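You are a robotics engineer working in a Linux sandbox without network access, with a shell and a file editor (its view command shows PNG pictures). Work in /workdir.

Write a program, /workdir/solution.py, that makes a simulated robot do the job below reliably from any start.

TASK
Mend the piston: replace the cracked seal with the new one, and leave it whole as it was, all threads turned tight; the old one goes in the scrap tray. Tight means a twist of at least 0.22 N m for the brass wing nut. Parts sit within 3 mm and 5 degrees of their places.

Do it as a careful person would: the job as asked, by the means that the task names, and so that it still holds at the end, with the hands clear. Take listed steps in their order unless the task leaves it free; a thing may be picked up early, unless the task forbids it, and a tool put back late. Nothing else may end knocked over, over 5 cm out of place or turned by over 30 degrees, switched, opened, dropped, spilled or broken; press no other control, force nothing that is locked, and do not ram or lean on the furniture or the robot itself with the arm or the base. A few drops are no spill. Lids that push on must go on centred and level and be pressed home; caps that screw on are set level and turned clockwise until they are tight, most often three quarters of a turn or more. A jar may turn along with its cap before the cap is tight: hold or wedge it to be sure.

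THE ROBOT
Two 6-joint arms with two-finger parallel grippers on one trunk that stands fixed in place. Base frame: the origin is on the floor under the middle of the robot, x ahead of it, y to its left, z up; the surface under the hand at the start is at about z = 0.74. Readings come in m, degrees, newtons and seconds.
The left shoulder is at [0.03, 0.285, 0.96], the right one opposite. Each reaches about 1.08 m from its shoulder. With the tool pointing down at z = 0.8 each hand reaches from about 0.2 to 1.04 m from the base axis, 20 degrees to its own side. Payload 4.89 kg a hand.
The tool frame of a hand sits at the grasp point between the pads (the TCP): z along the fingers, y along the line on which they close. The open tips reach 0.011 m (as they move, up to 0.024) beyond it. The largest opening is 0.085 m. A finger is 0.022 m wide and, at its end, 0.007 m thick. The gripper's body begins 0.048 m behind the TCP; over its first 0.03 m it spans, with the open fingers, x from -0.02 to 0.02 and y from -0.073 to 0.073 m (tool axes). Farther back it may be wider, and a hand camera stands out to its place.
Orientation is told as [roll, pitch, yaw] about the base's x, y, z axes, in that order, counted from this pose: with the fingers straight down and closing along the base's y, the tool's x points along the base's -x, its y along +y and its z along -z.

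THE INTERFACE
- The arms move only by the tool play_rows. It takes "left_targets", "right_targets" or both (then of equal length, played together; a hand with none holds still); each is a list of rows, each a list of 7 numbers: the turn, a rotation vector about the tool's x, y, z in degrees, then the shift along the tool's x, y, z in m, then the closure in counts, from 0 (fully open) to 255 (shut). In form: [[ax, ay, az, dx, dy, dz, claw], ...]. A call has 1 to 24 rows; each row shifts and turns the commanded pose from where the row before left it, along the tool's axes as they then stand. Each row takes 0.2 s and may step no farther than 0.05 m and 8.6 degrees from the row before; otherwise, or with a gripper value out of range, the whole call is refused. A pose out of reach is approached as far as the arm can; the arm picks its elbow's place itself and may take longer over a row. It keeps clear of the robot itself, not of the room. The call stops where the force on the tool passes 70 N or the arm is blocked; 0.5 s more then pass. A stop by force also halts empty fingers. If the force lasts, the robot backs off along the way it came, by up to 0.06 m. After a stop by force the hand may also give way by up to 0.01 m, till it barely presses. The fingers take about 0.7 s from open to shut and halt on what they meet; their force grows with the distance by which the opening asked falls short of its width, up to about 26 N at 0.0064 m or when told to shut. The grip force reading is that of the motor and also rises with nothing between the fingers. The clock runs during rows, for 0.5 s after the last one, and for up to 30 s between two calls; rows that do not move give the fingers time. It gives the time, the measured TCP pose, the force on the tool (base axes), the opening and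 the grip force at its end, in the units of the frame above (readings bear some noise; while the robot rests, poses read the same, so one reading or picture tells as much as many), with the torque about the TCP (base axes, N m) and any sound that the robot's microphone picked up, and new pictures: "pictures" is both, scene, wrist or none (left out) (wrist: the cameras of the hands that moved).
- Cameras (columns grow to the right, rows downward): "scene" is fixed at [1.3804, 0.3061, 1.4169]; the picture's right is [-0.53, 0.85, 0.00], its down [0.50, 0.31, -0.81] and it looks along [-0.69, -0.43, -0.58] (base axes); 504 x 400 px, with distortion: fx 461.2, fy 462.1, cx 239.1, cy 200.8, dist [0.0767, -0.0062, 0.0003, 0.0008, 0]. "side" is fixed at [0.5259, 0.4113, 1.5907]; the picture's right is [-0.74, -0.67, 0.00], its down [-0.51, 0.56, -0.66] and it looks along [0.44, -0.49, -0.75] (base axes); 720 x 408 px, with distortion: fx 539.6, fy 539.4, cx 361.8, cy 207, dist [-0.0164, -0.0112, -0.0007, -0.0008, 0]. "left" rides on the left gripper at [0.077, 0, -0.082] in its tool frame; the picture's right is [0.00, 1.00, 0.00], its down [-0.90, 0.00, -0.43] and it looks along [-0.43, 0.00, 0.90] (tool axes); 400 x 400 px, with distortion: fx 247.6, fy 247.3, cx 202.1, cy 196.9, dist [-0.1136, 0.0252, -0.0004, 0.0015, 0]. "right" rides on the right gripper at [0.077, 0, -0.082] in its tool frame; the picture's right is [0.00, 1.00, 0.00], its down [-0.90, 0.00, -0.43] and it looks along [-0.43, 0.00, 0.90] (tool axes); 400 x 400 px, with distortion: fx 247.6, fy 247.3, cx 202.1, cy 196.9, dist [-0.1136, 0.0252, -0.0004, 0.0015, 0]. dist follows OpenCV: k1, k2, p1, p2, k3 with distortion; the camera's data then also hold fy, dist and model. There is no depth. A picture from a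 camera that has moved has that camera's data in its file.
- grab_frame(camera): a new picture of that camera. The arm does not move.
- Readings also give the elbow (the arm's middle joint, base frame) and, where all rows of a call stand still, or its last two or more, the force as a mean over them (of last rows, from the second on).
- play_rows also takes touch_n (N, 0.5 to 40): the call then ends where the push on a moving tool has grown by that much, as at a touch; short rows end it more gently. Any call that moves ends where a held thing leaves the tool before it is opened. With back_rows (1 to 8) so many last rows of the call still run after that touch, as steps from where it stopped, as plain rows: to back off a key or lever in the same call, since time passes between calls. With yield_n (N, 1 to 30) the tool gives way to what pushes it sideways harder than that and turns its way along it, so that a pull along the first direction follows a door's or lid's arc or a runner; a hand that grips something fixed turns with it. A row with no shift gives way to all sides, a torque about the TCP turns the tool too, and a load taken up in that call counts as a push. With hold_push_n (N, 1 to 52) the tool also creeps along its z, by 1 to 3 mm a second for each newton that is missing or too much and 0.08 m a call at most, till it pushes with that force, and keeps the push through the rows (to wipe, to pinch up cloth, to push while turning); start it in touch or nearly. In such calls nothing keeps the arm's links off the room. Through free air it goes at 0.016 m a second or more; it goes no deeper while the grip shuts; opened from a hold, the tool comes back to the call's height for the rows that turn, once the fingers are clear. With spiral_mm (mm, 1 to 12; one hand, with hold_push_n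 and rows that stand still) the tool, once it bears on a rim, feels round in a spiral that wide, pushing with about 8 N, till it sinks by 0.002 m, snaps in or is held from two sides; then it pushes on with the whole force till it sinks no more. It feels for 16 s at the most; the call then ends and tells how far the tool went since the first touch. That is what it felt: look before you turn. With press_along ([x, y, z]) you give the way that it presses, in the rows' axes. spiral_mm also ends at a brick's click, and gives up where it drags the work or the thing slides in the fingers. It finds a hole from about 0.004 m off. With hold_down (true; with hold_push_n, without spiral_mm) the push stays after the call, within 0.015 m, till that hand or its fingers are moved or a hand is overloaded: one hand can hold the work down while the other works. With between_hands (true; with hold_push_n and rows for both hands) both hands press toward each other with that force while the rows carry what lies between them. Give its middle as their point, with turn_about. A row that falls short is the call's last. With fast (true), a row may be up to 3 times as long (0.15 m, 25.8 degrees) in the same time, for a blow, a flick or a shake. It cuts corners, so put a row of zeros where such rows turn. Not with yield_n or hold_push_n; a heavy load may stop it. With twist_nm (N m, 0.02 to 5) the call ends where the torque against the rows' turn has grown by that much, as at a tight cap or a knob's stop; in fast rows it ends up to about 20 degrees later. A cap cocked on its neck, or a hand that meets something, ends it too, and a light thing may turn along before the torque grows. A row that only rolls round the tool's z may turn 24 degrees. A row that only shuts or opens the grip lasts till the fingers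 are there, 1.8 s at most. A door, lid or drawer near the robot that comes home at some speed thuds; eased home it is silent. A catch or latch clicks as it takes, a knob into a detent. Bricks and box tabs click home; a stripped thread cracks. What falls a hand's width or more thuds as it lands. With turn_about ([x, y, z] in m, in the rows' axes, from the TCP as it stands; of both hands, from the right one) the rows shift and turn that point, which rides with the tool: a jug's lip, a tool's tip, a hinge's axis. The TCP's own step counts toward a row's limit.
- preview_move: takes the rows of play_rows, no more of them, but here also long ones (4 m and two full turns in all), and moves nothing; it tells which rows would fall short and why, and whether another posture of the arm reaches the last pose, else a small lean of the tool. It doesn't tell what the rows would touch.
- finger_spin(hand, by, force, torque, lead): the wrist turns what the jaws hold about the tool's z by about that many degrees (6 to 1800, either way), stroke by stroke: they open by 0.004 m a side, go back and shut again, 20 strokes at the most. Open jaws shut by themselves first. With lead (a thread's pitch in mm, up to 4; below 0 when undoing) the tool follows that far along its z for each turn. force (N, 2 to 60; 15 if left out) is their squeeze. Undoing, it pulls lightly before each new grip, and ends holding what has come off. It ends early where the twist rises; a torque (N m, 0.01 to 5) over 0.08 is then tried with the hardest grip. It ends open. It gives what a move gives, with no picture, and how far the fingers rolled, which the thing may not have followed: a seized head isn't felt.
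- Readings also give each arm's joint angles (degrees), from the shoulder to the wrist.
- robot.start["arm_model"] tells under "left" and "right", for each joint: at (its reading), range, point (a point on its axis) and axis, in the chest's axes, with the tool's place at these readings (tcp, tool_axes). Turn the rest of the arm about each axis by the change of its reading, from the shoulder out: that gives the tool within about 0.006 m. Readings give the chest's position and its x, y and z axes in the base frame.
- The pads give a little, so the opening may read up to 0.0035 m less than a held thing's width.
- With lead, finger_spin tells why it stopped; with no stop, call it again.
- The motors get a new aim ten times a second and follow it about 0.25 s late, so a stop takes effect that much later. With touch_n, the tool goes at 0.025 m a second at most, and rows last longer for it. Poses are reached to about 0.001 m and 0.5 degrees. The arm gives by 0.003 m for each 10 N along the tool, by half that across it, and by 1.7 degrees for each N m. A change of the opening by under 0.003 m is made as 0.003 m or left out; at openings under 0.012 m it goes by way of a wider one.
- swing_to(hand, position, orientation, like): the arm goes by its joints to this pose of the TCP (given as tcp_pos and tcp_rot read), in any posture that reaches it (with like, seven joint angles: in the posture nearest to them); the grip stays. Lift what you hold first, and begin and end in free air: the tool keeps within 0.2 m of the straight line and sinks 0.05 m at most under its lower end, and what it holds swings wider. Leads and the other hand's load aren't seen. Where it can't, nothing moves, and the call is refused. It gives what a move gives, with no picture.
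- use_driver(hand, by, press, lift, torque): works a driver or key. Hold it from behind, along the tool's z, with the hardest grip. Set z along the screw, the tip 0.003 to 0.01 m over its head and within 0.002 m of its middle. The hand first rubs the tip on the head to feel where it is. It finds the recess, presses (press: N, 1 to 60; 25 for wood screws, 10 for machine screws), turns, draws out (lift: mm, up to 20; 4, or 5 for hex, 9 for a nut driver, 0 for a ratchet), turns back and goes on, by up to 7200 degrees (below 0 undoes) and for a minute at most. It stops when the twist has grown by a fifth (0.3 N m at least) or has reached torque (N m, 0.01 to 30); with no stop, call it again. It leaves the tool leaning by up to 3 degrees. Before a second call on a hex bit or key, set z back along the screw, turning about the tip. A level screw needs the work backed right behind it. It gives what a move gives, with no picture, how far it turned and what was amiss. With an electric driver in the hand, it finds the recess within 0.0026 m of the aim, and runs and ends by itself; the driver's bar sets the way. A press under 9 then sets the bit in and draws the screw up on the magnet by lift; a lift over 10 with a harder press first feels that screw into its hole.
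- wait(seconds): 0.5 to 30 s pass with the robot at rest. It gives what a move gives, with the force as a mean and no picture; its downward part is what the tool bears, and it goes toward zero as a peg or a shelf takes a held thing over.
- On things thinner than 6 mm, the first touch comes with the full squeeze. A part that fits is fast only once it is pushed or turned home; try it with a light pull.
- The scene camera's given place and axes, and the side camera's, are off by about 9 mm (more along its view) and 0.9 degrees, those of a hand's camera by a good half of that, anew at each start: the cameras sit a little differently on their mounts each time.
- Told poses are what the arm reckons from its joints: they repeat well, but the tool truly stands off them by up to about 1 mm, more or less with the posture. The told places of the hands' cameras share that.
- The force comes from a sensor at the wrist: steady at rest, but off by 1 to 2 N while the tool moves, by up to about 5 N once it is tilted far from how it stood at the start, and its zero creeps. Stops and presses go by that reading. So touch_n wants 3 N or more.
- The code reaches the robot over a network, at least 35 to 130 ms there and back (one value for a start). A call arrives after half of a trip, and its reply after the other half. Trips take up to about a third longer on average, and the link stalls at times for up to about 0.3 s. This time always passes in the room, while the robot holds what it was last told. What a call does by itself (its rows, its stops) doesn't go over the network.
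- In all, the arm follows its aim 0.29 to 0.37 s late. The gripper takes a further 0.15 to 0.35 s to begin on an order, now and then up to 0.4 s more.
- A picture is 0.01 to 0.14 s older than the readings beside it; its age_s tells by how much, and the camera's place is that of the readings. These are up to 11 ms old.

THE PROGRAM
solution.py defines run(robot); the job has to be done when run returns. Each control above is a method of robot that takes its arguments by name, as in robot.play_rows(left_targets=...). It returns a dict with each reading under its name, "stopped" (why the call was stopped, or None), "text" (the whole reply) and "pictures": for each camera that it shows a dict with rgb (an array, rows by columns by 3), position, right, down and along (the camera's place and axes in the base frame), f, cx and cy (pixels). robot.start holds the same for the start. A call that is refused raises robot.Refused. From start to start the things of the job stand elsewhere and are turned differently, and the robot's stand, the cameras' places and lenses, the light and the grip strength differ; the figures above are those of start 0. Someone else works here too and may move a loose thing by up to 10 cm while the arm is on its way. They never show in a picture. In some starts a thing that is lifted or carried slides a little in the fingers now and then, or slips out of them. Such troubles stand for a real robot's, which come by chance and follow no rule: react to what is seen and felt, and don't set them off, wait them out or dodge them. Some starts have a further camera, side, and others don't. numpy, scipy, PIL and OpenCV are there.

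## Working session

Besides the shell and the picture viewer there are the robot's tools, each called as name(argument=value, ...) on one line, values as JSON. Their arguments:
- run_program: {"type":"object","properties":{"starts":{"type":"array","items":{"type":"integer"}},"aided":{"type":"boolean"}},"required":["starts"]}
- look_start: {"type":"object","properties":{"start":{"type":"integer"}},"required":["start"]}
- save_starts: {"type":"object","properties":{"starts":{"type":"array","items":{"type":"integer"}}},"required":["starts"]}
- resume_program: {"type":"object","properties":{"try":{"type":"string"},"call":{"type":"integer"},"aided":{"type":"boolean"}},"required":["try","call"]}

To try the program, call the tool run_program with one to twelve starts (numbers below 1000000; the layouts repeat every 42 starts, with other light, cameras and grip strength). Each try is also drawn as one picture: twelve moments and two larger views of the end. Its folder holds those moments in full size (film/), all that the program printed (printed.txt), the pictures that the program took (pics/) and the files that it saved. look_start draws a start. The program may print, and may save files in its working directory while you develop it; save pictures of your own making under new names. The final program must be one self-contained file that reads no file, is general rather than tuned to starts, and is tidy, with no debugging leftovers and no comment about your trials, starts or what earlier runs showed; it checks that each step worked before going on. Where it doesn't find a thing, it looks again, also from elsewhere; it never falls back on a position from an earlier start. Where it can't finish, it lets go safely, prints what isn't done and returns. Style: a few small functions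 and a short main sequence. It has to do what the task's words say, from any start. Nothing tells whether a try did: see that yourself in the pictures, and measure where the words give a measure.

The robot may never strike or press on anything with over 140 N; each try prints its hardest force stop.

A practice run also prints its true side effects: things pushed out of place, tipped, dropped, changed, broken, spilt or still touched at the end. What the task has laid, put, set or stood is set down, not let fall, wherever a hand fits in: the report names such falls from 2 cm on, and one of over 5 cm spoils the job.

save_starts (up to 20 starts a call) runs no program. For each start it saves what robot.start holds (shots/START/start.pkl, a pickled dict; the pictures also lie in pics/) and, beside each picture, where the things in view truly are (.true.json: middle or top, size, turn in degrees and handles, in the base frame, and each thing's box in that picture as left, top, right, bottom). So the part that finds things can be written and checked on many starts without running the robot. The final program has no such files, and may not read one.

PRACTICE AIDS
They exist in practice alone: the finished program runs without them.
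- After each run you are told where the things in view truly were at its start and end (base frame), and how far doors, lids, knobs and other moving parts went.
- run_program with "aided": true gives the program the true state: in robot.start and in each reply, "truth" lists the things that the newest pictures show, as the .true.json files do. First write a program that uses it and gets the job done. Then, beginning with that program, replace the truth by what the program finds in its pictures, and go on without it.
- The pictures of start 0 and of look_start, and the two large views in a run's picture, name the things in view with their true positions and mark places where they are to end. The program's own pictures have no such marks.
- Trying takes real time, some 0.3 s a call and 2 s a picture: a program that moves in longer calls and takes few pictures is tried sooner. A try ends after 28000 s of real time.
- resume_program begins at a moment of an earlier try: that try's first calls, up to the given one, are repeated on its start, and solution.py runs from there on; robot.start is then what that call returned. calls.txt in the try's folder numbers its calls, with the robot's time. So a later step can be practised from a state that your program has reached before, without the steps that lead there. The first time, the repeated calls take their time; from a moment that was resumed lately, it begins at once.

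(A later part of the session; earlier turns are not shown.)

View /workdir/v/off.png

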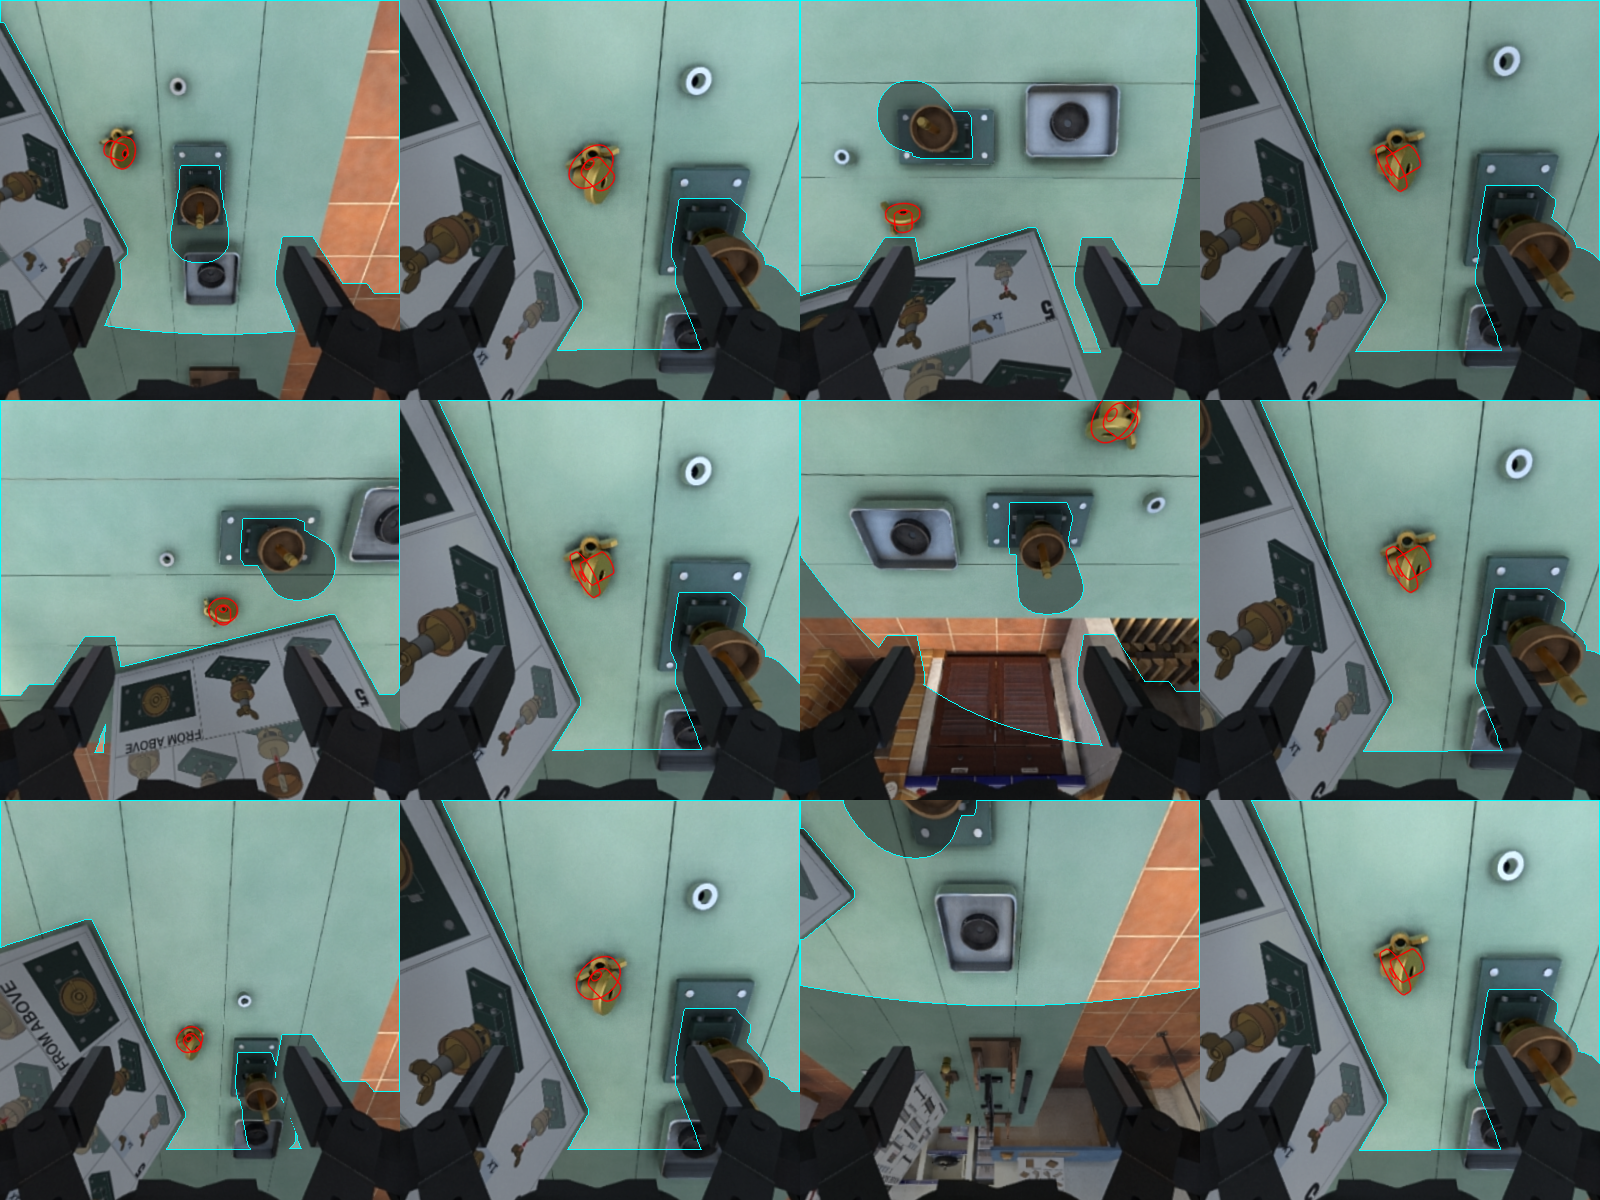

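```bash
cd /workdir && wc -l dev/sol.py && sed -n 1,380p dev/sol.py
```

```text
1063 dev/sol.py
"""Mend the pump piston: swap its cracked seal for the new one and screw it together again.

One hand does the work, guided by its own camera, which it first calibrates on the bolts of the
piston's plate. Lengths are in m, angles in degrees, and poses are 4 x 4 matrices in the base frame.
"""
from copy import copy
from dataclasses import dataclass
from functools import cached_property
from itertools import product

import cv2
import numpy as np
from scipy.optimize import least_squares, minimize
from scipy.spatial.transform import Rotation

TABLE_Z, PLATE_Z, BOLT_Z, STUD_Z, CARRY_Z, HIGH_Z = 0.74, 0.751, 0.7533, 0.861, 0.915, 1.07
THREAD_Z, PITCH = 0.859, 0.0015  # the nut's underside where it meets the thread; rise per turn
SNUG, TIGHT = 0.12, 0.42  # N m, the latter with a margin over the 0.22 asked for
TIGHTENING = 17  # the turn from snug to tight
FULLY_OPEN, NUT_CLEARANCE, WING_GAP, LETTING_GO = 0.085, 0.066, 0.03, 0.009
TILTS = (0, -10, 10, -20, 20, -25, -30, 30, -35, 35, -40, 40, 45, 50)  # below 0 the hand's camera is low
STEEP_TILTS = (60, 65, 70)
YAWS = range(-180, 180, 15)
ARM_RADIUS, FARTHEST = 0.05, 1.2  # what lies farther from the base than this is out of reach
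CLOSE = 0.16  # the hand's distance for a close look
SWING = 10  # how much farther inward an arm parks than it starts
GAP = 0.01  # the most that a part may be short of its place when there is no room to go lower
TRIES, MOST_STROKES = 8, 30


class Failure(Exception):
    """The job cannot go on."""


class Slipped(Exception):
    """The held part has left the fingers."""


# ---------------------------------------------------------------------------------------- geometry

def pose(position=(0, 0, 0), yaw=0.0, tilt=0.0, roll=0.0):
    frame = np.eye(4)
    frame[:3, :3] = Rotation.from_euler('xyz', [roll, tilt, yaw], degrees=True).as_matrix()
    frame[:3, 3] = position
    return frame


def tool_pose(position, yaw, tilt=0.0, roll=0.0):
    return pose(position, yaw, tilt, roll) @ np.diag([-1.0, 1.0, -1.0, 1.0])


def moved(frame, points):
    return np.asarray(points) @ frame[:3, :3].T + frame[:3, 3]


def raised(frame, height):
    return pose((0, 0, height)) @ frame


def lifted(frame):
    return raised(frame, max(CARRY_Z - frame[2, 3], 0))


def yaw_of(frame):
    return np.degrees(np.arctan2(-frame[0, 1], frame[1, 1]))


def wrap(angle, period=360):
    return (angle + period / 2) % period - period / 2


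def grid(low, high, step=np.inf):
    """Points that fill a box; without a step, its corners."""
    axes = [np.unique(np.linspace(a, b, 2 + int(abs(b - a) / step))) for a, b in zip(low, high)]
    return np.array(list(product(*axes)))


def rings(*circles):
    """Points on level circles about the z axis, each given as (radius, height)."""
    angles = np.radians(np.arange(0, 360, 10))
    return np.vstack([np.c_[r * np.cos(angles), r * np.sin(angles), np.full(36, z)] for r, z in circles])


# ------------------------------------------------------------------------------------------ things

@dataclass(eq=False)
class Thing:
    """A rigid shape with its origin in the middle of its underside."""
    name: str
    colour: str
    pieces: list  # convex sets of points
    period: int = 0  # the turn after which it looks the same when upright; 0 if it is round
    rests: tuple = (0,)  # the rolls about its x axis at which it can lie
    bore: tuple = ()  # heights of the lower and upper mouth of its hole
    normals: np.ndarray = None  # given for mirror-like steel, which shows only where it faces the sky
    seat: float = 0.0  # height of its underside on the piston
    grip: float = 0.002  # height of the fingertips on it when it is upright
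    waist: float = 0.0  # height at which it is gripped when it is not
    least: float = 0.6  # the likeness from which it counts as found

    @cached_property
    def points(self):
        return np.vstack(self.pieces)

    @cached_property
    def size(self):
        return np.ptp(self.points, axis=0).max()

    def resting(self, x, y, yaw, roll, surface):
        frame = pose(yaw=yaw, roll=roll)
        points = moved(frame, self.points)
        middle = moved(frame, (0, 0, self.points[:, 2].max() / 2))
        frame[:3, 3] = x - middle[0], y - middle[1], surface - points[:, 2].min(initial=0)
        return frame


def seal(name, colour, rests):
    return Thing(name, colour, [rings((0.025, 0), (0.027, 0.018))], rests=rests, bore=(0, 0.004),
                 seat=0.802, grip=0.008, waist=0.009)


def wing(side):
    outline = [(9.6, 2.8), (21.9, 8.5), (26, 16.5), (26, 21.6), (21, 24.5), (12.6, 19), (10, 13.8)]
    return np.array([(side * r, y, z) for r, z in outline for y in (-2, 2)]) / 1000


def leaflet_points():
    """The front of the leaning board and the two ends of its stand."""
    slices = [(z, -0.0965 + 0.21 * z, 0.0965 - 0.51 * z) for z in np.linspace(0, 0.265, 25)]
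    return np.vstack([grid((-0.21, front, z), (0.21, front, z), 0.012) for z, _, front in slices]
                     + [grid((x, back, z), (x, front, z), 0.02) for z, back, front in slices for x in (-0.21, 0.21)])


def rim_points():
    points = grid((-0.064, -0.049, 0.028), (0.064, 0.049, 0.028), 0.005)
    return points[(abs(points[:, 0]) > 0.063) | (abs(points[:, 1]) > 0.048)]


OLD_SEAL, NEW_SEAL = seal('cracked seal', 'black', (0, 83)), seal('new seal', 'brown', (0, 83, 180))
FOLLOWER = Thing('follower', 'brass', [rings((0.023, 0), (0.023, 0.005)), rings((0.012, 0.005), (0.012, 0.028))],
                 rests=(0, 115, 180), bore=(0, 0.028), seat=0.806, grip=0.015, waist=0.004, least=0.72)
SPACER = Thing('spacer', 'steel', [rings((0.0105, 0), (0.0105, 0.016), (0.0105, 0.016))], rests=(0, 90),
               bore=(0, 0.016), normals=rings((1, 0), (1, 0), (0, 1)), seat=0.834, waist=0.008, least=0.53)
NUT = Thing('wing nut', 'brass', [rings((0.01, 0), (0.01, 0.012)), wing(1), wing(-1)], period=180,
            rests=(0, 90, 122), bore=(0, 0.012), seat=0.85, waist=0.019, least=0.53)
PISTON = Thing('piston', 'piston', [grid((-0.065, -0.04, 0), (0.065, 0.04, PLATE_Z - TABLE_Z), 0.006),
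                                    grid((-0.033, -0.024, 0.01), (0.033, 0.024, 0.04), 0.012),
                                    rings(*[(0.027, z) for z in (0.05, 0.065, 0.08)]),
                                    rings(*[(0.012, z) for z in (0.09, 0.105, STUD_Z - TABLE_Z)])],
               period=180, least=0.5)
TRAY = Thing('scrap tray', 'neutral', [rim_points()], period=180)
LEAFLET = Thing('leaflet', 'print', [leaflet_points()], period=360)
POST = Thing('post', 'wood', [grid((-0.43, -0.54, 0), (-0.35, -0.46, 0.85), 0.05)])  # measured from the piston
CROWN = rings((0.028, 0.105), (0.028, 0.146))  # the room that a part on the end of the stud takes up
BOLTS = grid((-0.057, -0.027, BOLT_Z - TABLE_Z), (0.057, 0.027, BOLT_Z - TABLE_Z))


# ------------------------------------------------------------------------------------------ vision

def ramp(value, low, high):
    return np.clip((value - low) / (high - low), 0, 1)


def blobs(mask, least):
    """The patches of a mask that have at least so many pixels, largest first, as lists of pixels."""
    count, labels, stats, _ = cv2.connectedComponentsWithStats((mask > 0.5).astype(np.uint8))
    order = sorted(range(1, count), key=lambda k: -stats[k, 4])
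    return [np.argwhere(labels == k)[:, ::-1] for k in order if stats[k, 4] >= least]


def paint(canvas, pixels, value):
    """Fill the convex hull of the pixels."""
    if len(pixels) > 2:
        hull = cv2.convexHull(np.round(np.clip(pixels, -3000, 3000) * 16).astype(np.int32))
        cv2.fillConvexPoly(canvas, hull, value, shift=4)
    return canvas


def colour_masks(rgb):
    """How much each pixel belongs to each colour, judged against the green of the table."""
    rgb = cv2.GaussianBlur(rgb.astype(np.float32), (0, 0), 0.7)
    r, g, b = rgb.transpose(2, 0, 1)
    green = (2 * g > 1.07 * (r + b)) & (g > r) & (g > 40)
    r, g, b = (rgb / np.median(rgb[green] if green.any() else rgb[g >= 0] + 1, axis=0)).transpose(2, 0, 1)
    light = (r + g + b) / 3
    warm, yellow = (r - g) / (light + 0.1), (g - b) / (light + 0.1)
    neutral = ramp(warm - yellow, 0.1, 0.2) * (yellow < 0.06) * (warm < 0.4)
    masks = {'table': (abs(warm) < 0.1) * (abs(yellow) < 0.15) * (light > 0.35),
             'brass': ramp(yellow, 0.15, 0.3) * (yellow > 0.6 * warm) * ramp(light, 0.2, 0.35),
             'brown': ramp(warm, 0.2, 0.35) * (yellow < 0.62 * warm) * (yellow > 0.1 * warm),
             'black': ramp(light, 0.5, 0.38) * ramp(warm - yellow, 0.02, 0.1) * (yellow < 0.06),
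             'steel': neutral * ramp(light, 0.6, 0.8),
             'neutral': neutral}
    masks['print'] = np.zeros(g.shape, np.float32)
    for sheet in blobs(cv2.morphologyEx(masks['steel'], cv2.MORPH_OPEN, np.ones((3, 3))), 1500):
        paint(masks['print'], sheet, 1)
    masks['piston'] = np.maximum(ramp(light, 0.7, 0.55), masks['brass']) * (1 - masks['print'])
    return {name: mask.astype(np.float32) for name, mask in masks.items()}


class View:
    """An undistorted picture of a hand's camera, sorted into colours, without the room beyond the robot's reach."""

    def __init__(self, picture, mount):
        self.focal = np.array([picture['f'], picture.get('fy', picture['f'])])
        self.centre = np.array([picture['cx'], picture['cy']])
        self.told = np.eye(4)
        self.told[:3] = np.transpose([picture[key] for key in ('right', 'down', 'along', 'position')])
        self.camera = self.told @ mount
        lens = np.vstack([np.c_[np.diag(self.focal), self.centre], (0, 0, 1)])
        rgb = cv2.undistort(picture['rgb'], lens, np.array(picture.get('dist', [0.0] * 5)))
        x, y, _ = self.on_level(np.argwhere(rgb[..., 0] >= 0)[:, ::-1], TABLE_Z).T
        self.seen = (np.hypot(x, y) < FARTHEST).reshape(rgb.shape[:2]).astype(np.float32)
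        self.masks = colour_masks(rgb * self.seen[..., None])
        green = np.vstack(blobs(self.masks['table'], 2000) + [np.empty((0, 2), int)])
        self.table = paint(np.zeros_like(self.seen), green, 1)

    def project(self, points):
        """Pixels of those points that lie in front of the camera."""
        local = (points - self.camera[:3, 3]) @ self.camera[:3, :3]
        local = local[local[:, 2] > 0.01]
        return local[:, :2] / local[:, 2:] * self.focal + self.centre

    def on_level(self, pixels, height):
        """Where the rays through these pixels meet a level plane."""
        pixels = np.atleast_2d(pixels)
        rays = np.c_[(pixels - self.centre) / self.focal, np.ones(len(pixels))] @ self.camera[:3, :3].T
        return self.camera[:3, 3] + rays * (height - self.camera[2, 3]) / np.minimum(rays[:, 2:], -0.1)

    def hide(self, pieces, border=3):
        """Leave out the pixels that these convex pieces cover."""
        cover = np.zeros_like(self.seen)
        for piece in pieces:
            paint(cover, self.project(piece), 1)
        self.seen = self.seen * (1 - cv2.dilate(cover, np.ones((2 * border + 1,) * 2)))

    def outline(self, thing, frame):
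        """The pixels of a thing's pieces and of the visible mouth of its hole."""
        toward = self.camera[:3, 3] - frame[:3, 3]
        toward /= np.linalg.norm(toward)
        pieces = thing.pieces
        if thing.normals is not None:
            normals = thing.normals @ frame[:3, :3].T
            pieces = [thing.points[2 * (normals @ toward) * np.maximum(normals[:, 2], 0) > toward[2]]]
        mouth = rings((0.0055, thing.bore[int(toward @ frame[:3, 2] > 0)])) if thing.bore else np.empty((0, 3))
        return [self.project(moved(frame, piece)) for piece in pieces], self.project(moved(frame, mouth))

    def overlap(self, thing, frame):
        """Pixels on which a thing at this pose and the picture agree, and pixels that either claims."""
        pieces, mouth = self.outline(thing, frame)
        pixels = np.vstack(pieces)
        if len(pixels) < 3:
            return 0.0, 0.0
        border = 3 + 0.1 * np.ptp(pixels, axis=0).max()
        low, high = np.clip([pixels.min(0) - border, pixels.max(0) + border + 2], 0, self.seen.shape[::-1]).astype(int)
        if (high - low).min() < 2:
            return 0.0, 0.0
        canvas = np.zeros(2 * (high - low)[::-1], np.float32)
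        for piece, value in zip(pieces + [mouth], [1] * len(pieces) + [0]):
            paint(canvas, 2 * (piece - low) + 0.5, value)
        shape = cv2.resize(canvas, None, fx=0.5, fy=0.5, interpolation=cv2.INTER_AREA)
        window = np.s_[low[1]:high[1], low[0]:high[0]]
        seen, mask = self.seen[window], self.masks[thing.colour][window]
        return float((np.minimum(shape, mask) * seen).sum()), float((np.maximum(shape, mask) * seen).sum())


def likeness(thing, frame, views):
    agreed, claimed = np.sum([view.overlap(thing, frame) for view in views], axis=0)
    return agreed / (claimed + 20)


def climb(score, start, steps):
    """Simplex search for the best score, along the axes that have a step; returns it and where it is."""
    moves, best, at = np.diag(steps)[np.nonzero(steps)], 0, np.array(start, float)
    for size in (1, 0.5):
        simplex = size * np.eye(len(moves) + 1)[:, 1:]
        result = minimize(lambda shares: -score(at + shares @ moves), simplex[0], method='Nelder-Mead',
                          options={'initial_simplex': simplex, 'xatol': 0.02, 'fatol': 1, 'maxfev': 200})
        best, at = -result.fun, at + result.x @ moves
    return best, at


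def guesses(thing, view, surface):
    """Rough resting places (x, y, yaw, roll, surface) of a thing, one set for each patch of its colour."""
    mask = view.masks[thing.colour] * view.seen * (1 if thing is LEAFLET else view.table)
    for patch in blobs(mask, 25)[:8]:
        x, y, _ = view.on_level(patch.mean(0), TABLE_Z + thing.points[:, 2].mean())[0]
        for roll in thing.rests:
            period = 360 if roll % 180 else thing.period
            for yaw in range(0, max(period, 1), 15):
                front = moved(pose(yaw=yaw), (0, 1, 0))[:2]
                if thing is not LEAFLET or front @ (view.camera[:2, 3] - (x, y)) > 0:
                    yield x, y, yaw, roll, surface((x, y))


def find(thing, views, surface=lambda xy: TABLE_Z, leeway=0.0):
    """The resting pose at which a thing best explains the views, or None if it is not in them."""
    def score(place):
        return likeness(thing, thing.resting(*place), views)

    ranked = sorted((place for view in views for place in guesses(thing, view, surface)), key=score, reverse=True)
    starts = [place for roll in thing.rests for place in [p for p in ranked if p[3] == roll][:9 // len(thing.rests)]]
    fits = [climb(score, place, (thing.size / 12, thing.size / 12, 10 * bool(thing.period or place[3] % 180), 0, 0))
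            for place in starts]
    best, place = max(fits, key=lambda fit: fit[0], default=(0, None))
    return thing.resting(*place) if best >= thing.least - leeway else None


def bolt_pixels(view, plate, gate):
    """Pairs of a bolt's number and the middle of the bright spot that lies where it is expected."""
    mask = view.masks['steel']
    spots = [np.average(spot, axis=0, weights=mask[spot[:, 1], spot[:, 0]])
             for spot in blobs(mask * view.seen, 8) if len(spot) < 250]
    for number, expected in enumerate(view.project(moved(plate, BOLTS))):
        near = [spot for spot in spots if np.linalg.norm(spot - expected) < gate]
        if near:
            yield number, min(near, key=lambda spot: np.linalg.norm(spot - expected))


def calibrate(views, plate):
    """Solve for the camera's true place on the hand and the plate's pose; returns both, or None."""
    def unpack(values):
        mount = pose(values[:3] / 1000, *values[3:6])
        for view in views:
            view.camera = view.told @ mount
        return mount, plate @ pose((*values[6:8] / 1000, 0), values[8])

    def errors(values):
        bolts = moved(unpack(values)[1], BOLTS)
        misses = [view.project(bolts)[number] - pixel for view, number, pixel in sightings]
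        return np.concatenate(misses + [values[:3] / 30, values[3:6] / 3])

    values = np.zeros(9)
    for gate in (24, 10, 3):
        sightings = [(view, *pair) for view in views for pair in bolt_pixels(view, unpack(values)[1], gate)]
        if len(sightings) < 9:
            return None
        values = least_squares(errors, values, loss='soft_l1', f_scale=0.5).x
    return unpack(values)


# -------------------------------------------------------------------------------------------- hand

def finger_reach(opening):
    """How far the fingertips stand beyond the TCP."""
    return np.interp(opening, (0.024, 0.04, 0.054, 0.07, FULLY_OPEN), (0.0238, 0.0226, 0.0206, 0.0168, 0.011))


def hand_blocks(opening):
    """Opposite corners of boxes that hold the fingertips, the fingers, the body and the camera."""
    half, tip = opening / 2, finger_reach(opening)
    finger = [(0.011, 0.008, tip - 0.03, tip), (0.012, 0.016, tip - 0.04, tip - 0.03), (0.018, 0.03, -0.05, tip - 0.04)]
    blocks = [[(-x, side * half, back), (x, side * (half + thick), front)]
              for x, thick, back, front in finger for side in (-1, 1)]
    blocks += [[(-0.02, -0.073, -0.08), (0.02, 0.073, -0.048)], [(-0.04, -0.065, -0.2), (0.04, 0.065, -0.08)],
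               [(0.04, -0.03, -0.125), (0.105, 0.03, -0.07)]]
    return np.sort(blocks, axis=1)


class Hand:
    """One arm. It keeps the pose last commanded (aim) beside the measured one (tool)."""

    def __init__(self, robot, side):
        self.robot, self.side, self.sign = robot, side, 1 if side == 'left' else -1
        self.shoulder = np.add(robot.start['chest position'], robot.start['arm_model'][side]['point'][0])
        self.mount, self.plate = np.eye(4), None  # from the calibration: the camera's error, the plate's pose
        self.opening = FULLY_OPEN
        self.held, self.grip, self.held_width = None, None, 0.0
        self.read(robot.start)
        self.aim = self.tool
        plane = pose(self.shoulder, self.heading(self.tool) - self.sign * SWING)
        self.parked = tool_pose(moved(plane, (0.33, -self.sign * 0.134, 0.17)), 0)  # folded, out of the other's way

    def read(self, reply):
        roll, tilt, yaw = reply[self.side + '_tcp_rot']
        self.tool = tool_pose(reply[self.side + '_tcp_pos'], yaw, tilt, roll)
        self.width, self.twist = reply[self.side + '_gripper_width'], reply[self.side + '_moment'][2]
        self.stopped = reply.get('stopped') or ''

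    @property
```

```bash
cd /workdir && sed -n 380,760p dev/sol.py
```

```text
    @property
    def load(self):
        """The pose of the held part."""
        return self.tool @ self.grip

    @property
    def yaw(self):
        return self.coordinates(self.aim)[3]

    def heading(self, tool):
        """The direction of the upright plane in which the arm bends."""
        x, y, _ = moved(tool, (0, 0, -0.242)) - self.shoulder
        return np.degrees(np.arctan2(y, x) + self.sign * np.arcsin(min(0.134 / np.hypot(x, y), 1)))

    def coordinates(self, tool):
        """x, y, z, yaw and tilt, with the yaw counted the way the wrist can turn."""
        heading = self.heading(tool)
        return np.r_[tool[:3, 3], heading + wrap(yaw_of(tool) - heading), np.degrees(np.arcsin(tool[2, 0]))]

    def arm(self, tool):
        """Points along the arm from the wrist to the elbow, or None if it should not take this pose."""
        heading = self.heading(tool)
        left = np.array([-np.sin(np.radians(heading)), np.cos(np.radians(heading)), 0])
        link = np.cross(left, tool[:3, 2])
        link /= np.linalg.norm(link)
        wrist = moved(tool, (0, 0, -0.242))
        cuff = wrist + 0.1 * link + 0.134 * self.sign * left
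        span = np.linalg.norm(cuff - self.shoulder)
        if not 0.3 < span < 0.812 or tool[:3, 0] @ link < -0.97 or self.sign * heading > 5:
            return None
        out, along = (cuff - self.shoulder) / span, (span ** 2 + 0.425 ** 2 - 0.392 ** 2) / (2 * span)
        elbow = self.shoulder + along * out + np.sqrt(0.425 ** 2 - along ** 2) * np.cross(out, left)
        return np.vstack([wrist, np.linspace(wrist + 0.1 * link, cuff + 0.025 * self.sign * left, 4),
                          np.linspace(cuff, elbow, 10)[1:]])

    def reaches(self, xy):
        """Whether it can work at this place with the fingers straight down."""
        return self.arm(tool_pose((*xy, CARRY_Z), 0)) is not None

    def clear(self, tool, openings, margin, obstacles):
        """Whether the arm can take this pose with that much room around the hand."""
        arm = self.arm(tool)
        if arm is None or arm[:, 2].min() < TABLE_Z + 0.075:
            return False
        blocks = np.vstack([hand_blocks(opening) for opening in openings])
        local = moved(np.linalg.inv(tool), obstacles)[:, None]
        gaps = np.linalg.norm(local - np.clip(local, blocks[:, 0], blocks[:, 1]), axis=2)
        return gaps.min() > margin and np.linalg.norm(obstacles[:, None] - arm, axis=2).min() > ARM_RADIUS + margin

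    def fits(self, tool, *room):
        """Whether the arm can take this pose and come to it from above."""
        return all(self.clear(frame, *room) for frame in (tool, (tool + lifted(tool)) / 2, lifted(tool)))

    def look(self):
        view = View(self.robot.grab_frame(camera=self.side)['pictures'][self.side], self.mount)
        view.hide([moved(self.tool, grid(*block)) for block in hand_blocks(self.width)[:-2]], border=6)
        return view

    def play(self, poses, **options):
        """Go through the poses, one row each; returns whether all were played."""
        claw = round(np.clip((FULLY_OPEN - self.opening) / 0.000334, 0, 255))
        for first in range(0, len(poses), 24):
            rows, start = [], self.aim
            for frame in poses[first:first + 24]:
                change = np.linalg.solve(self.aim, frame)
                turn = Rotation.from_matrix(change[:3, :3]).as_rotvec(degrees=True).round(1)
                change[:3] = np.c_[Rotation.from_rotvec(turn, degrees=True).as_matrix(), change[:3, 3].round(4)]
                rows.append([*turn.tolist(), *change[:3, 3].tolist(), claw])
                self.aim = self.aim @ change  # rows count in 0.1 mm and 0.1 degrees; the next one makes up the rest
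            self.read(self.robot.play_rows(**{self.side + '_targets': rows}, **options))
            stopped = self.stopped
            if 'line' in stopped:
                self.aim = raised(start, self.tool[2, 3] - start[2, 3])
            elif stopped or 'hold_push_n' in options:
                self.aim = self.tool
            if self.held and 'left the tool' in stopped:
                self.pause()
            if self.held and self.width < 0.002:
                self.held = None
                raise Slipped
            if stopped:
                return False
        return True

    def pause(self):
        self.play([self.aim] * 2)

    def path(self, *goals, step=0.035):
        poses, start = [], self.coordinates(self.aim)
        for end in map(self.coordinates, goals):
            count = np.ceil(max(np.linalg.norm((end - start)[:3]) / step, np.abs(end - start)[3:].sum() / 7.5) - 1e-3)
            poses += [tool_pose(at[:3], *at[3:]) for at in np.linspace(start, end, int(count) + 1)[1:]]
            start = end
        return poses

    def fold(self):
        """Park from the starting pose, swinging inward first so that the wrist passes what stands beside the arm."""
        swung = moved(pose(self.shoulder, -self.sign * SWING), self.aim[:3, 3] - self.shoulder)
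        self.play(self.path(tool_pose(swung, 0), self.parked))

    def descend(self, height, touch=4):
        """Go straight down to a height or until something is touched; returns the height reached."""
        goal = raised(self.aim, height - self.aim[2, 3])
        self.play(self.path(goal, step=0.005) + [goal], touch_n=touch)
        return self.tool[2, 3]

    def rise(self):
        self.play(self.path(lifted(self.aim), step=0.02))

    def open(self, opening):
        self.held, self.opening = None, opening
        self.play([self.aim])

    def shut(self):
        self.open(0)

    def let_go(self):
        self.open(self.width + LETTING_GO)
        self.rise()

    def hold(self, part, frame):
        self.held, self.grip, self.held_width = part, np.linalg.solve(self.tool, frame), self.width
        self.grip[1, 3] = 0  # the closing fingers centre it


# ------------------------------------------------------------------------------------------- bench

class Bench:
    """The working hand and where things were last seen."""

    def __init__(self, robot):
        self.hand, self.idle = Hand(robot, 'left'), Hand(robot, 'right')
        self.main = self.hand  # the one that works on the stud
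        self.places = {}
        self.edge = None  # outline of the table, as far as it has been seen
        self.wings = None  # yaw of the nut as it was found
        self.thread = 0.0  # how far the nut had to turn to come off

    @property
    def stud(self):
        return self.places[PISTON][:2, 3]

    def within(self, thing, xy):
        local = moved(np.linalg.inv(self.places[thing]), (*xy, TABLE_Z))
        return bool((abs(local[:2]) < thing.points[:, :2].max(0)).all())

    def surface(self, xy):
        levels = {PISTON: PLATE_Z, TRAY: TABLE_Z + 0.004}
        return max([TABLE_Z] + [z for thing, z in levels.items() if thing in self.places and self.within(thing, xy)])

    def obstacles(self, but=None, hand=None):
        """Points on all that is in the way of the working hand, or of the hand given."""
        other = self.hand if hand is self.idle else self.idle
        box = other.parked[:3, 3] + grid((-0.08, -0.08, -0.02), (0.08, 0.08, 0.28), 0.05)
        return np.vstack([box] + [moved(frame, thing.points) for thing, frame in self.places.items() if thing is not but])

    def route(self, goal):
        """Poses that lead to a goal: over low things unless it is close by, around tall ones, and within reach."""
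        hand, obstacles, routes = self.hand, self.obstacles(), []
        change = np.abs(hand.coordinates(goal) - hand.coordinates(hand.aim))
        if change[:2].max() < 0.02 and change[3:].max() < 20:
            return hand.path(goal)
        ends = lifted(hand.aim), lifted(goal)
        for pull, lift in sorted(product((0, 0.1, 0.2, 0.3), (0, 0.06, 0.14)), key=sum):
            detour = [pose((*pull * (hand.shoulder[:2] - end[:2, 3]), lift * (end[2, 3] < 1))) @ end for end in ends]
            poses = hand.path(ends[0], *detour, ends[1], goal)
            faults = sum(not hand.clear(tool, [hand.width, hand.opening], margin, obstacles)
                         for tool in poses if tool[2, 3] > CARRY_Z - 0.001 for margin in (0, 0.015))
            routes.append((faults, poses))
            if not faults:
                break
        return min(routes, key=lambda route: route[0])[1]

    def travel(self, goal):
        """Go to a pose in free air and see to it that the tool gets there."""
        for tolerance in (0.0013, 0.002, 0.003):
            self.hand.play(self.route(goal) + [goal])
            if np.linalg.norm(self.hand.tool[:3, 3] - goal[:3, 3]) < tolerance:
                return
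            self.hand.aim = self.hand.tool
        raise Failure('the arm does not get where it is sent')

    def view_of(self, xy, distance, yaw=0, tilt=0):
        """Point the hand at a place on the table, as nearly from that side as it can; returns its view in a list."""
        obstacles, inward = self.obstacles(), self.hand.shoulder[:2] - xy
        choices = product(range(-180, 180, 30), TILTS, (0, 0.025, 0.05))
        for turn, lean, short in sorted(choices, key=lambda c: abs(c[0]) + abs(c[1] - tilt) + 500 * c[2]):
            place = xy + short * inward / np.linalg.norm(inward)
            tool = tool_pose((*place, TABLE_Z), yaw + turn, lean) @ pose((0, 0, -distance))
            if self.hand.fits(tool, [FULLY_OPEN], 0.02, obstacles):
                self.hand.opening = FULLY_OPEN
                self.travel(tool)
                return [self.hand.look()]
        return []

    def spot(self, thing, views, leeway=0.0):
        """Note where the views show a thing, leaving out all other things; returns whether they do."""
        self.places.pop(thing, None)
        views = [copy(view) for view in views]
        for view, (other, frame) in product(views, self.places.items()):
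            if other is not TRAY or thing is SPACER:
                view.hide([moved(frame, piece) for piece in (other.pieces[1:] + [CROWN] if other is PISTON else other.pieces)])
        frame = find(thing, views, self.surface, leeway) if views else None
        if frame is not None and np.linalg.norm(frame[:2, 3] - self.stud) < 0.42:
            self.places[thing] = frame
        return thing in self.places

    def look_for(self, thing, *stop):
        """Look for a thing from one place, and again from close by if it is in doubt; returns whether it is there."""
        views = self.view_of(*stop)
        return self.spot(thing, views) or (self.spot(thing, views, leeway=0.2)
                                           and self.spot(thing, self.view_of(self.places[thing][:2, 3], CLOSE)))

    def uncover(self, part, other):
        """Look for a part at another one's place, where it may have fallen and pushed that one away."""
        frame = self.places.pop(other)
        if not self.spot(part, self.view_of(frame[:2, 3], CLOSE)):
            self.places[other] = frame
        return part in self.places

    def search(self, thing):
        """Look for a thing where it was last, then all around the piston; returns whether it was found."""
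        stops = [(self.places[thing][:2, 3], 0.2, 0)] if thing in self.places else []
        stops += [(self.stud + offset, 0.29, yaw) for offset, yaw in (
            ((-0.08, 0), 0), ((0.08, 0), -90), ((-0.1, 0), -90), ((0.05, 0.03), 90), ((-0.25, -0.1), 0), ((0.2, 0.05), 0))]
        return (any(self.look_for(thing, *stop) for stop in stops)
                or any(self.uncover(thing, other) for other in list(self.places) if thing.seat and other.seat))

    def free_spots(self, hand, shunned):
        """Bare places where that hand can work, best first: near the piston and far from the table's edge."""
        obstacles, costs = self.obstacles(hand=hand), {}
        taken = np.vstack([obstacles[:, :2], *shunned])
        for offset in grid((-0.3, -0.18), (0.09, 0.18), 0.0301):
            xy = self.stud + offset
            inside = cv2.pointPolygonTest(self.edge, tuple(xy), True)
            room = np.linalg.norm(taken - xy, axis=1).min()
            if inside > 0.06 and room > 0.05:
                cramped = not hand.fits(tool_pose((*xy, TABLE_Z + 0.025), 0), [FULLY_OPEN], 0.01, obstacles)
                costs[tuple(xy)] = (np.linalg.norm(offset) - min(inside, 0.17) - 3 * min(room, 0.08)
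                                    + cramped + (not hand.reaches(xy + (0.01, 0))))
        return sorted(costs, key=costs.get)


def calibrate_hand(bench, views=()):
    """Look at the piston from several sides and calibrate the working hand on it; returns the views."""
    hand, plate, views = bench.hand, bench.places[PISTON], list(views)
    for distance in (0.18, 0.21):
        for turn, tilt in ((90, 0), (0, 0), (-90, 0), (-90, -20)):
            views += bench.view_of(bench.stud, distance, wrap(yaw_of(plate), 180) + turn, tilt)
        solved = calibrate(views, plate)
        if solved:
            hand.mount, hand.plate = solved
            bench.places[PISTON] = hand.plate
            return views
    raise Failure("the bolts of the piston's plate are not to be seen")


def use(bench, hand):
    """Go on with this hand."""
    if hand is not bench.hand:
        bench.travel(bench.hand.parked)
        bench.hand, bench.idle = hand, bench.hand
        if hand.plate is None:
            calibrate_hand(bench)
        bench.places[PISTON] = hand.plate


def overview(bench):
    """A view of the table from high up, and a rough pose of the piston's plate."""
    for xy in ((0.76, 0), (0.66, 0.08), (0.7, -0.1)):
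        bench.travel(tool_pose((*xy, HIGH_Z), 0))
        view = bench.hand.look()
        plate = find(PISTON, [view])
        if plate is not None:
            return view, plate
    raise Failure('the piston is not to be seen')


def survey(bench):
    """Find the piston and what stands around it, and choose the hand that works on it."""
    bench.idle.fold()
    view, bench.places[PISTON] = overview(bench)
    bench.places[POST] = pose((*bench.stud, TABLE_Z))
    bench.travel(tool_pose((0.74, 0, HIGH_Z), -90, -25))
    high = [view, bench.hand.look()]
    bench.spot(LEAFLET, high)
    views = calibrate_hand(bench, high)
    bench.spot(LEAFLET, high)
    green = [view.on_level(np.argwhere(view.table)[::20, ::-1], TABLE_Z) for view in views if view.table.any()]
    bench.edge = cv2.convexHull(np.vstack(green)[:, :2].astype(np.float32))
    bench.wings = wing_yaw(views[2:], (*bench.stud, NUT.seat))
    for thing in (TRAY, NEW_SEAL):
        if not (bench.spot(thing, [view]) or bench.search(thing)):
            raise Failure(f'the {thing.name} is not to be seen')
    if not bench.hand.reaches(bench.stud):
        bench.main = bench.idle


# --------------------------------------------------------------------------- picking and placing

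@dataclass
class Grasp:
    tool: np.ndarray
    width: float  # of the part between the pads
    opening: float
    exact: bool = True  # the part is upright and the pads meet parallel sides of it


def upright_tilt(grip):
    """The tilt of the tool at which a part that is held like this stands upright."""
    return np.degrees(np.arctan2(grip[0, 2], -grip[2, 2]))


def grasp_pose(part, frame, yaw, tilt):
    """The tool's pose for a grip on a part, and the part's width there. Low parts go to the pads' lower corner."""
    points, slope = moved(frame, part.points), np.radians(tilt)
    upright = frame[2, 2] > 0.9
    middle = moved(frame, (0, 0, part.grip + 0.007 if upright else part.waist))
    floor = points[:, 2].min() + (part.grip if upright else 0.001)
    aside = 0.005 * np.sign(tilt) * (middle[2] - floor < 0.0065)
    depth = min((middle[2] - floor - (0.011 - abs(aside)) * abs(np.sin(slope))) / np.cos(slope), 0.008)
    tips = tool_pose(middle, yaw, tilt) @ pose((aside, 0, depth))
    width = 2 * abs((points[points[:, 2] > floor] - middle) @ tips[:3, 1]).max()
    return tips @ pose((0, 0, -finger_reach(width))), width


def choose_grasp(bench, part, frame, tilt=0, ignore=None):
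    """The best grip that there is room for: at the wanted tilt, else one from which the part can be stood up."""
    upright, any_way = frame[2, 2] > 0.9, not part.period and abs(frame[2, 2]) > 0.9
    across = 0 if any_way else np.degrees(np.arctan2(frame[1, 0], frame[0, 0])) + (0 if upright else 90)
    ranked = []
    for turn, lean in product(YAWS, TILTS):
        tool, width = grasp_pose(part, frame, across + turn, lean)
        square = any_way or turn % 180 == 0
        ideal = upright_tilt(np.linalg.solve(tool, frame))
        cost = (abs(wrap(across + turn)) / 10 + abs(lean - tilt) / 2 + 40 * (upright and lean != tilt)
                + (ideal - np.clip(ideal, min(TILTS), max(STEEP_TILTS))) ** 2 / 100 + 300 * (not square))
        ranked += [(cost + extra, margin, Grasp(tool, width, min(width + room, FULLY_OPEN), square and upright))
                   for room, margin, extra in ((0.026, 0.006, 0), (LETTING_GO, 0.005, 15), (LETTING_GO, 0.002, 30))]
    obstacles = bench.obstacles(but=ignore or part)
    return next((grasp for _, margin, grasp in sorted(ranked, key=lambda entry: entry[0])
                 if bench.hand.fits(grasp.tool, [grasp.opening, grasp.width], margin, obstacles)), None)


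def take(bench, part, frame, grasp):
    """Go down around a part and shut; returns whether it is held as planned."""
    hand = bench.hand
    hand.opening = grasp.opening
    bench.travel(raised(grasp.tool, 0.05))
    if hand.descend(grasp.tool[2, 3]) < grasp.tool[2, 3] + 0.003:
        hand.shut()
        if -0.004 < hand.width - grasp.width < 0.002 or not grasp.exact and hand.width > 0.6 * grasp.width:
            hand.hold(part, frame)
            return True
        hand.open(grasp.opening)
    hand.rise()
    return False


def release_poses(bench, spots):
    """Tool poses that set the held part down on one of the spots, as nearly upright as can be, best first."""
    hand, obstacles = bench.hand, bench.obstacles()
    ideal = upright_tilt(hand.grip)
    tilts = sorted(TILTS + STEEP_TILTS, key=lambda tilt: abs(tilt - ideal))
    choices = sorted(product(enumerate(spots), YAWS), key=lambda c: c[0][0] + abs(c[1]) / 5)
    for tilt, (margin, gap), ((_, xy), yaw) in product(tilts[:4], ((0.006, 0), (0.002, 0), (0.002, GAP)), choices):
        tool = tool_pose((0, 0, 0), yaw, tilt)
        points = moved(tool @ hand.grip, hand.held.points)
        lowest = min(points[:, 2].min(), moved(tool, grid(*hand_blocks(hand.width)[0]))[:, 2].min())
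        tool[:3, 3] = *(xy - points.mean(0)[:2]), bench.surface(xy) - lowest
        if hand.fits(raised(tool, gap), [hand.width + LETTING_GO], margin, obstacles):
            yield xy, tool


def set_down(bench, spots):
    """Set the held part down on the first spot that proves to be free; returns whether one did."""
    hand, part, blocked = bench.hand, bench.hand.held, []
    for xy, tool in release_poses(bench, spots):
        if all(np.linalg.norm(np.subtract(xy, other)) > 0.05 for other in blocked):
            bench.travel(raised(tool, 0.035))
            if hand.descend(tool[2, 3] - 0.01) < tool[2, 3] + GAP + 0.003 or len(blocked) > 1:
```

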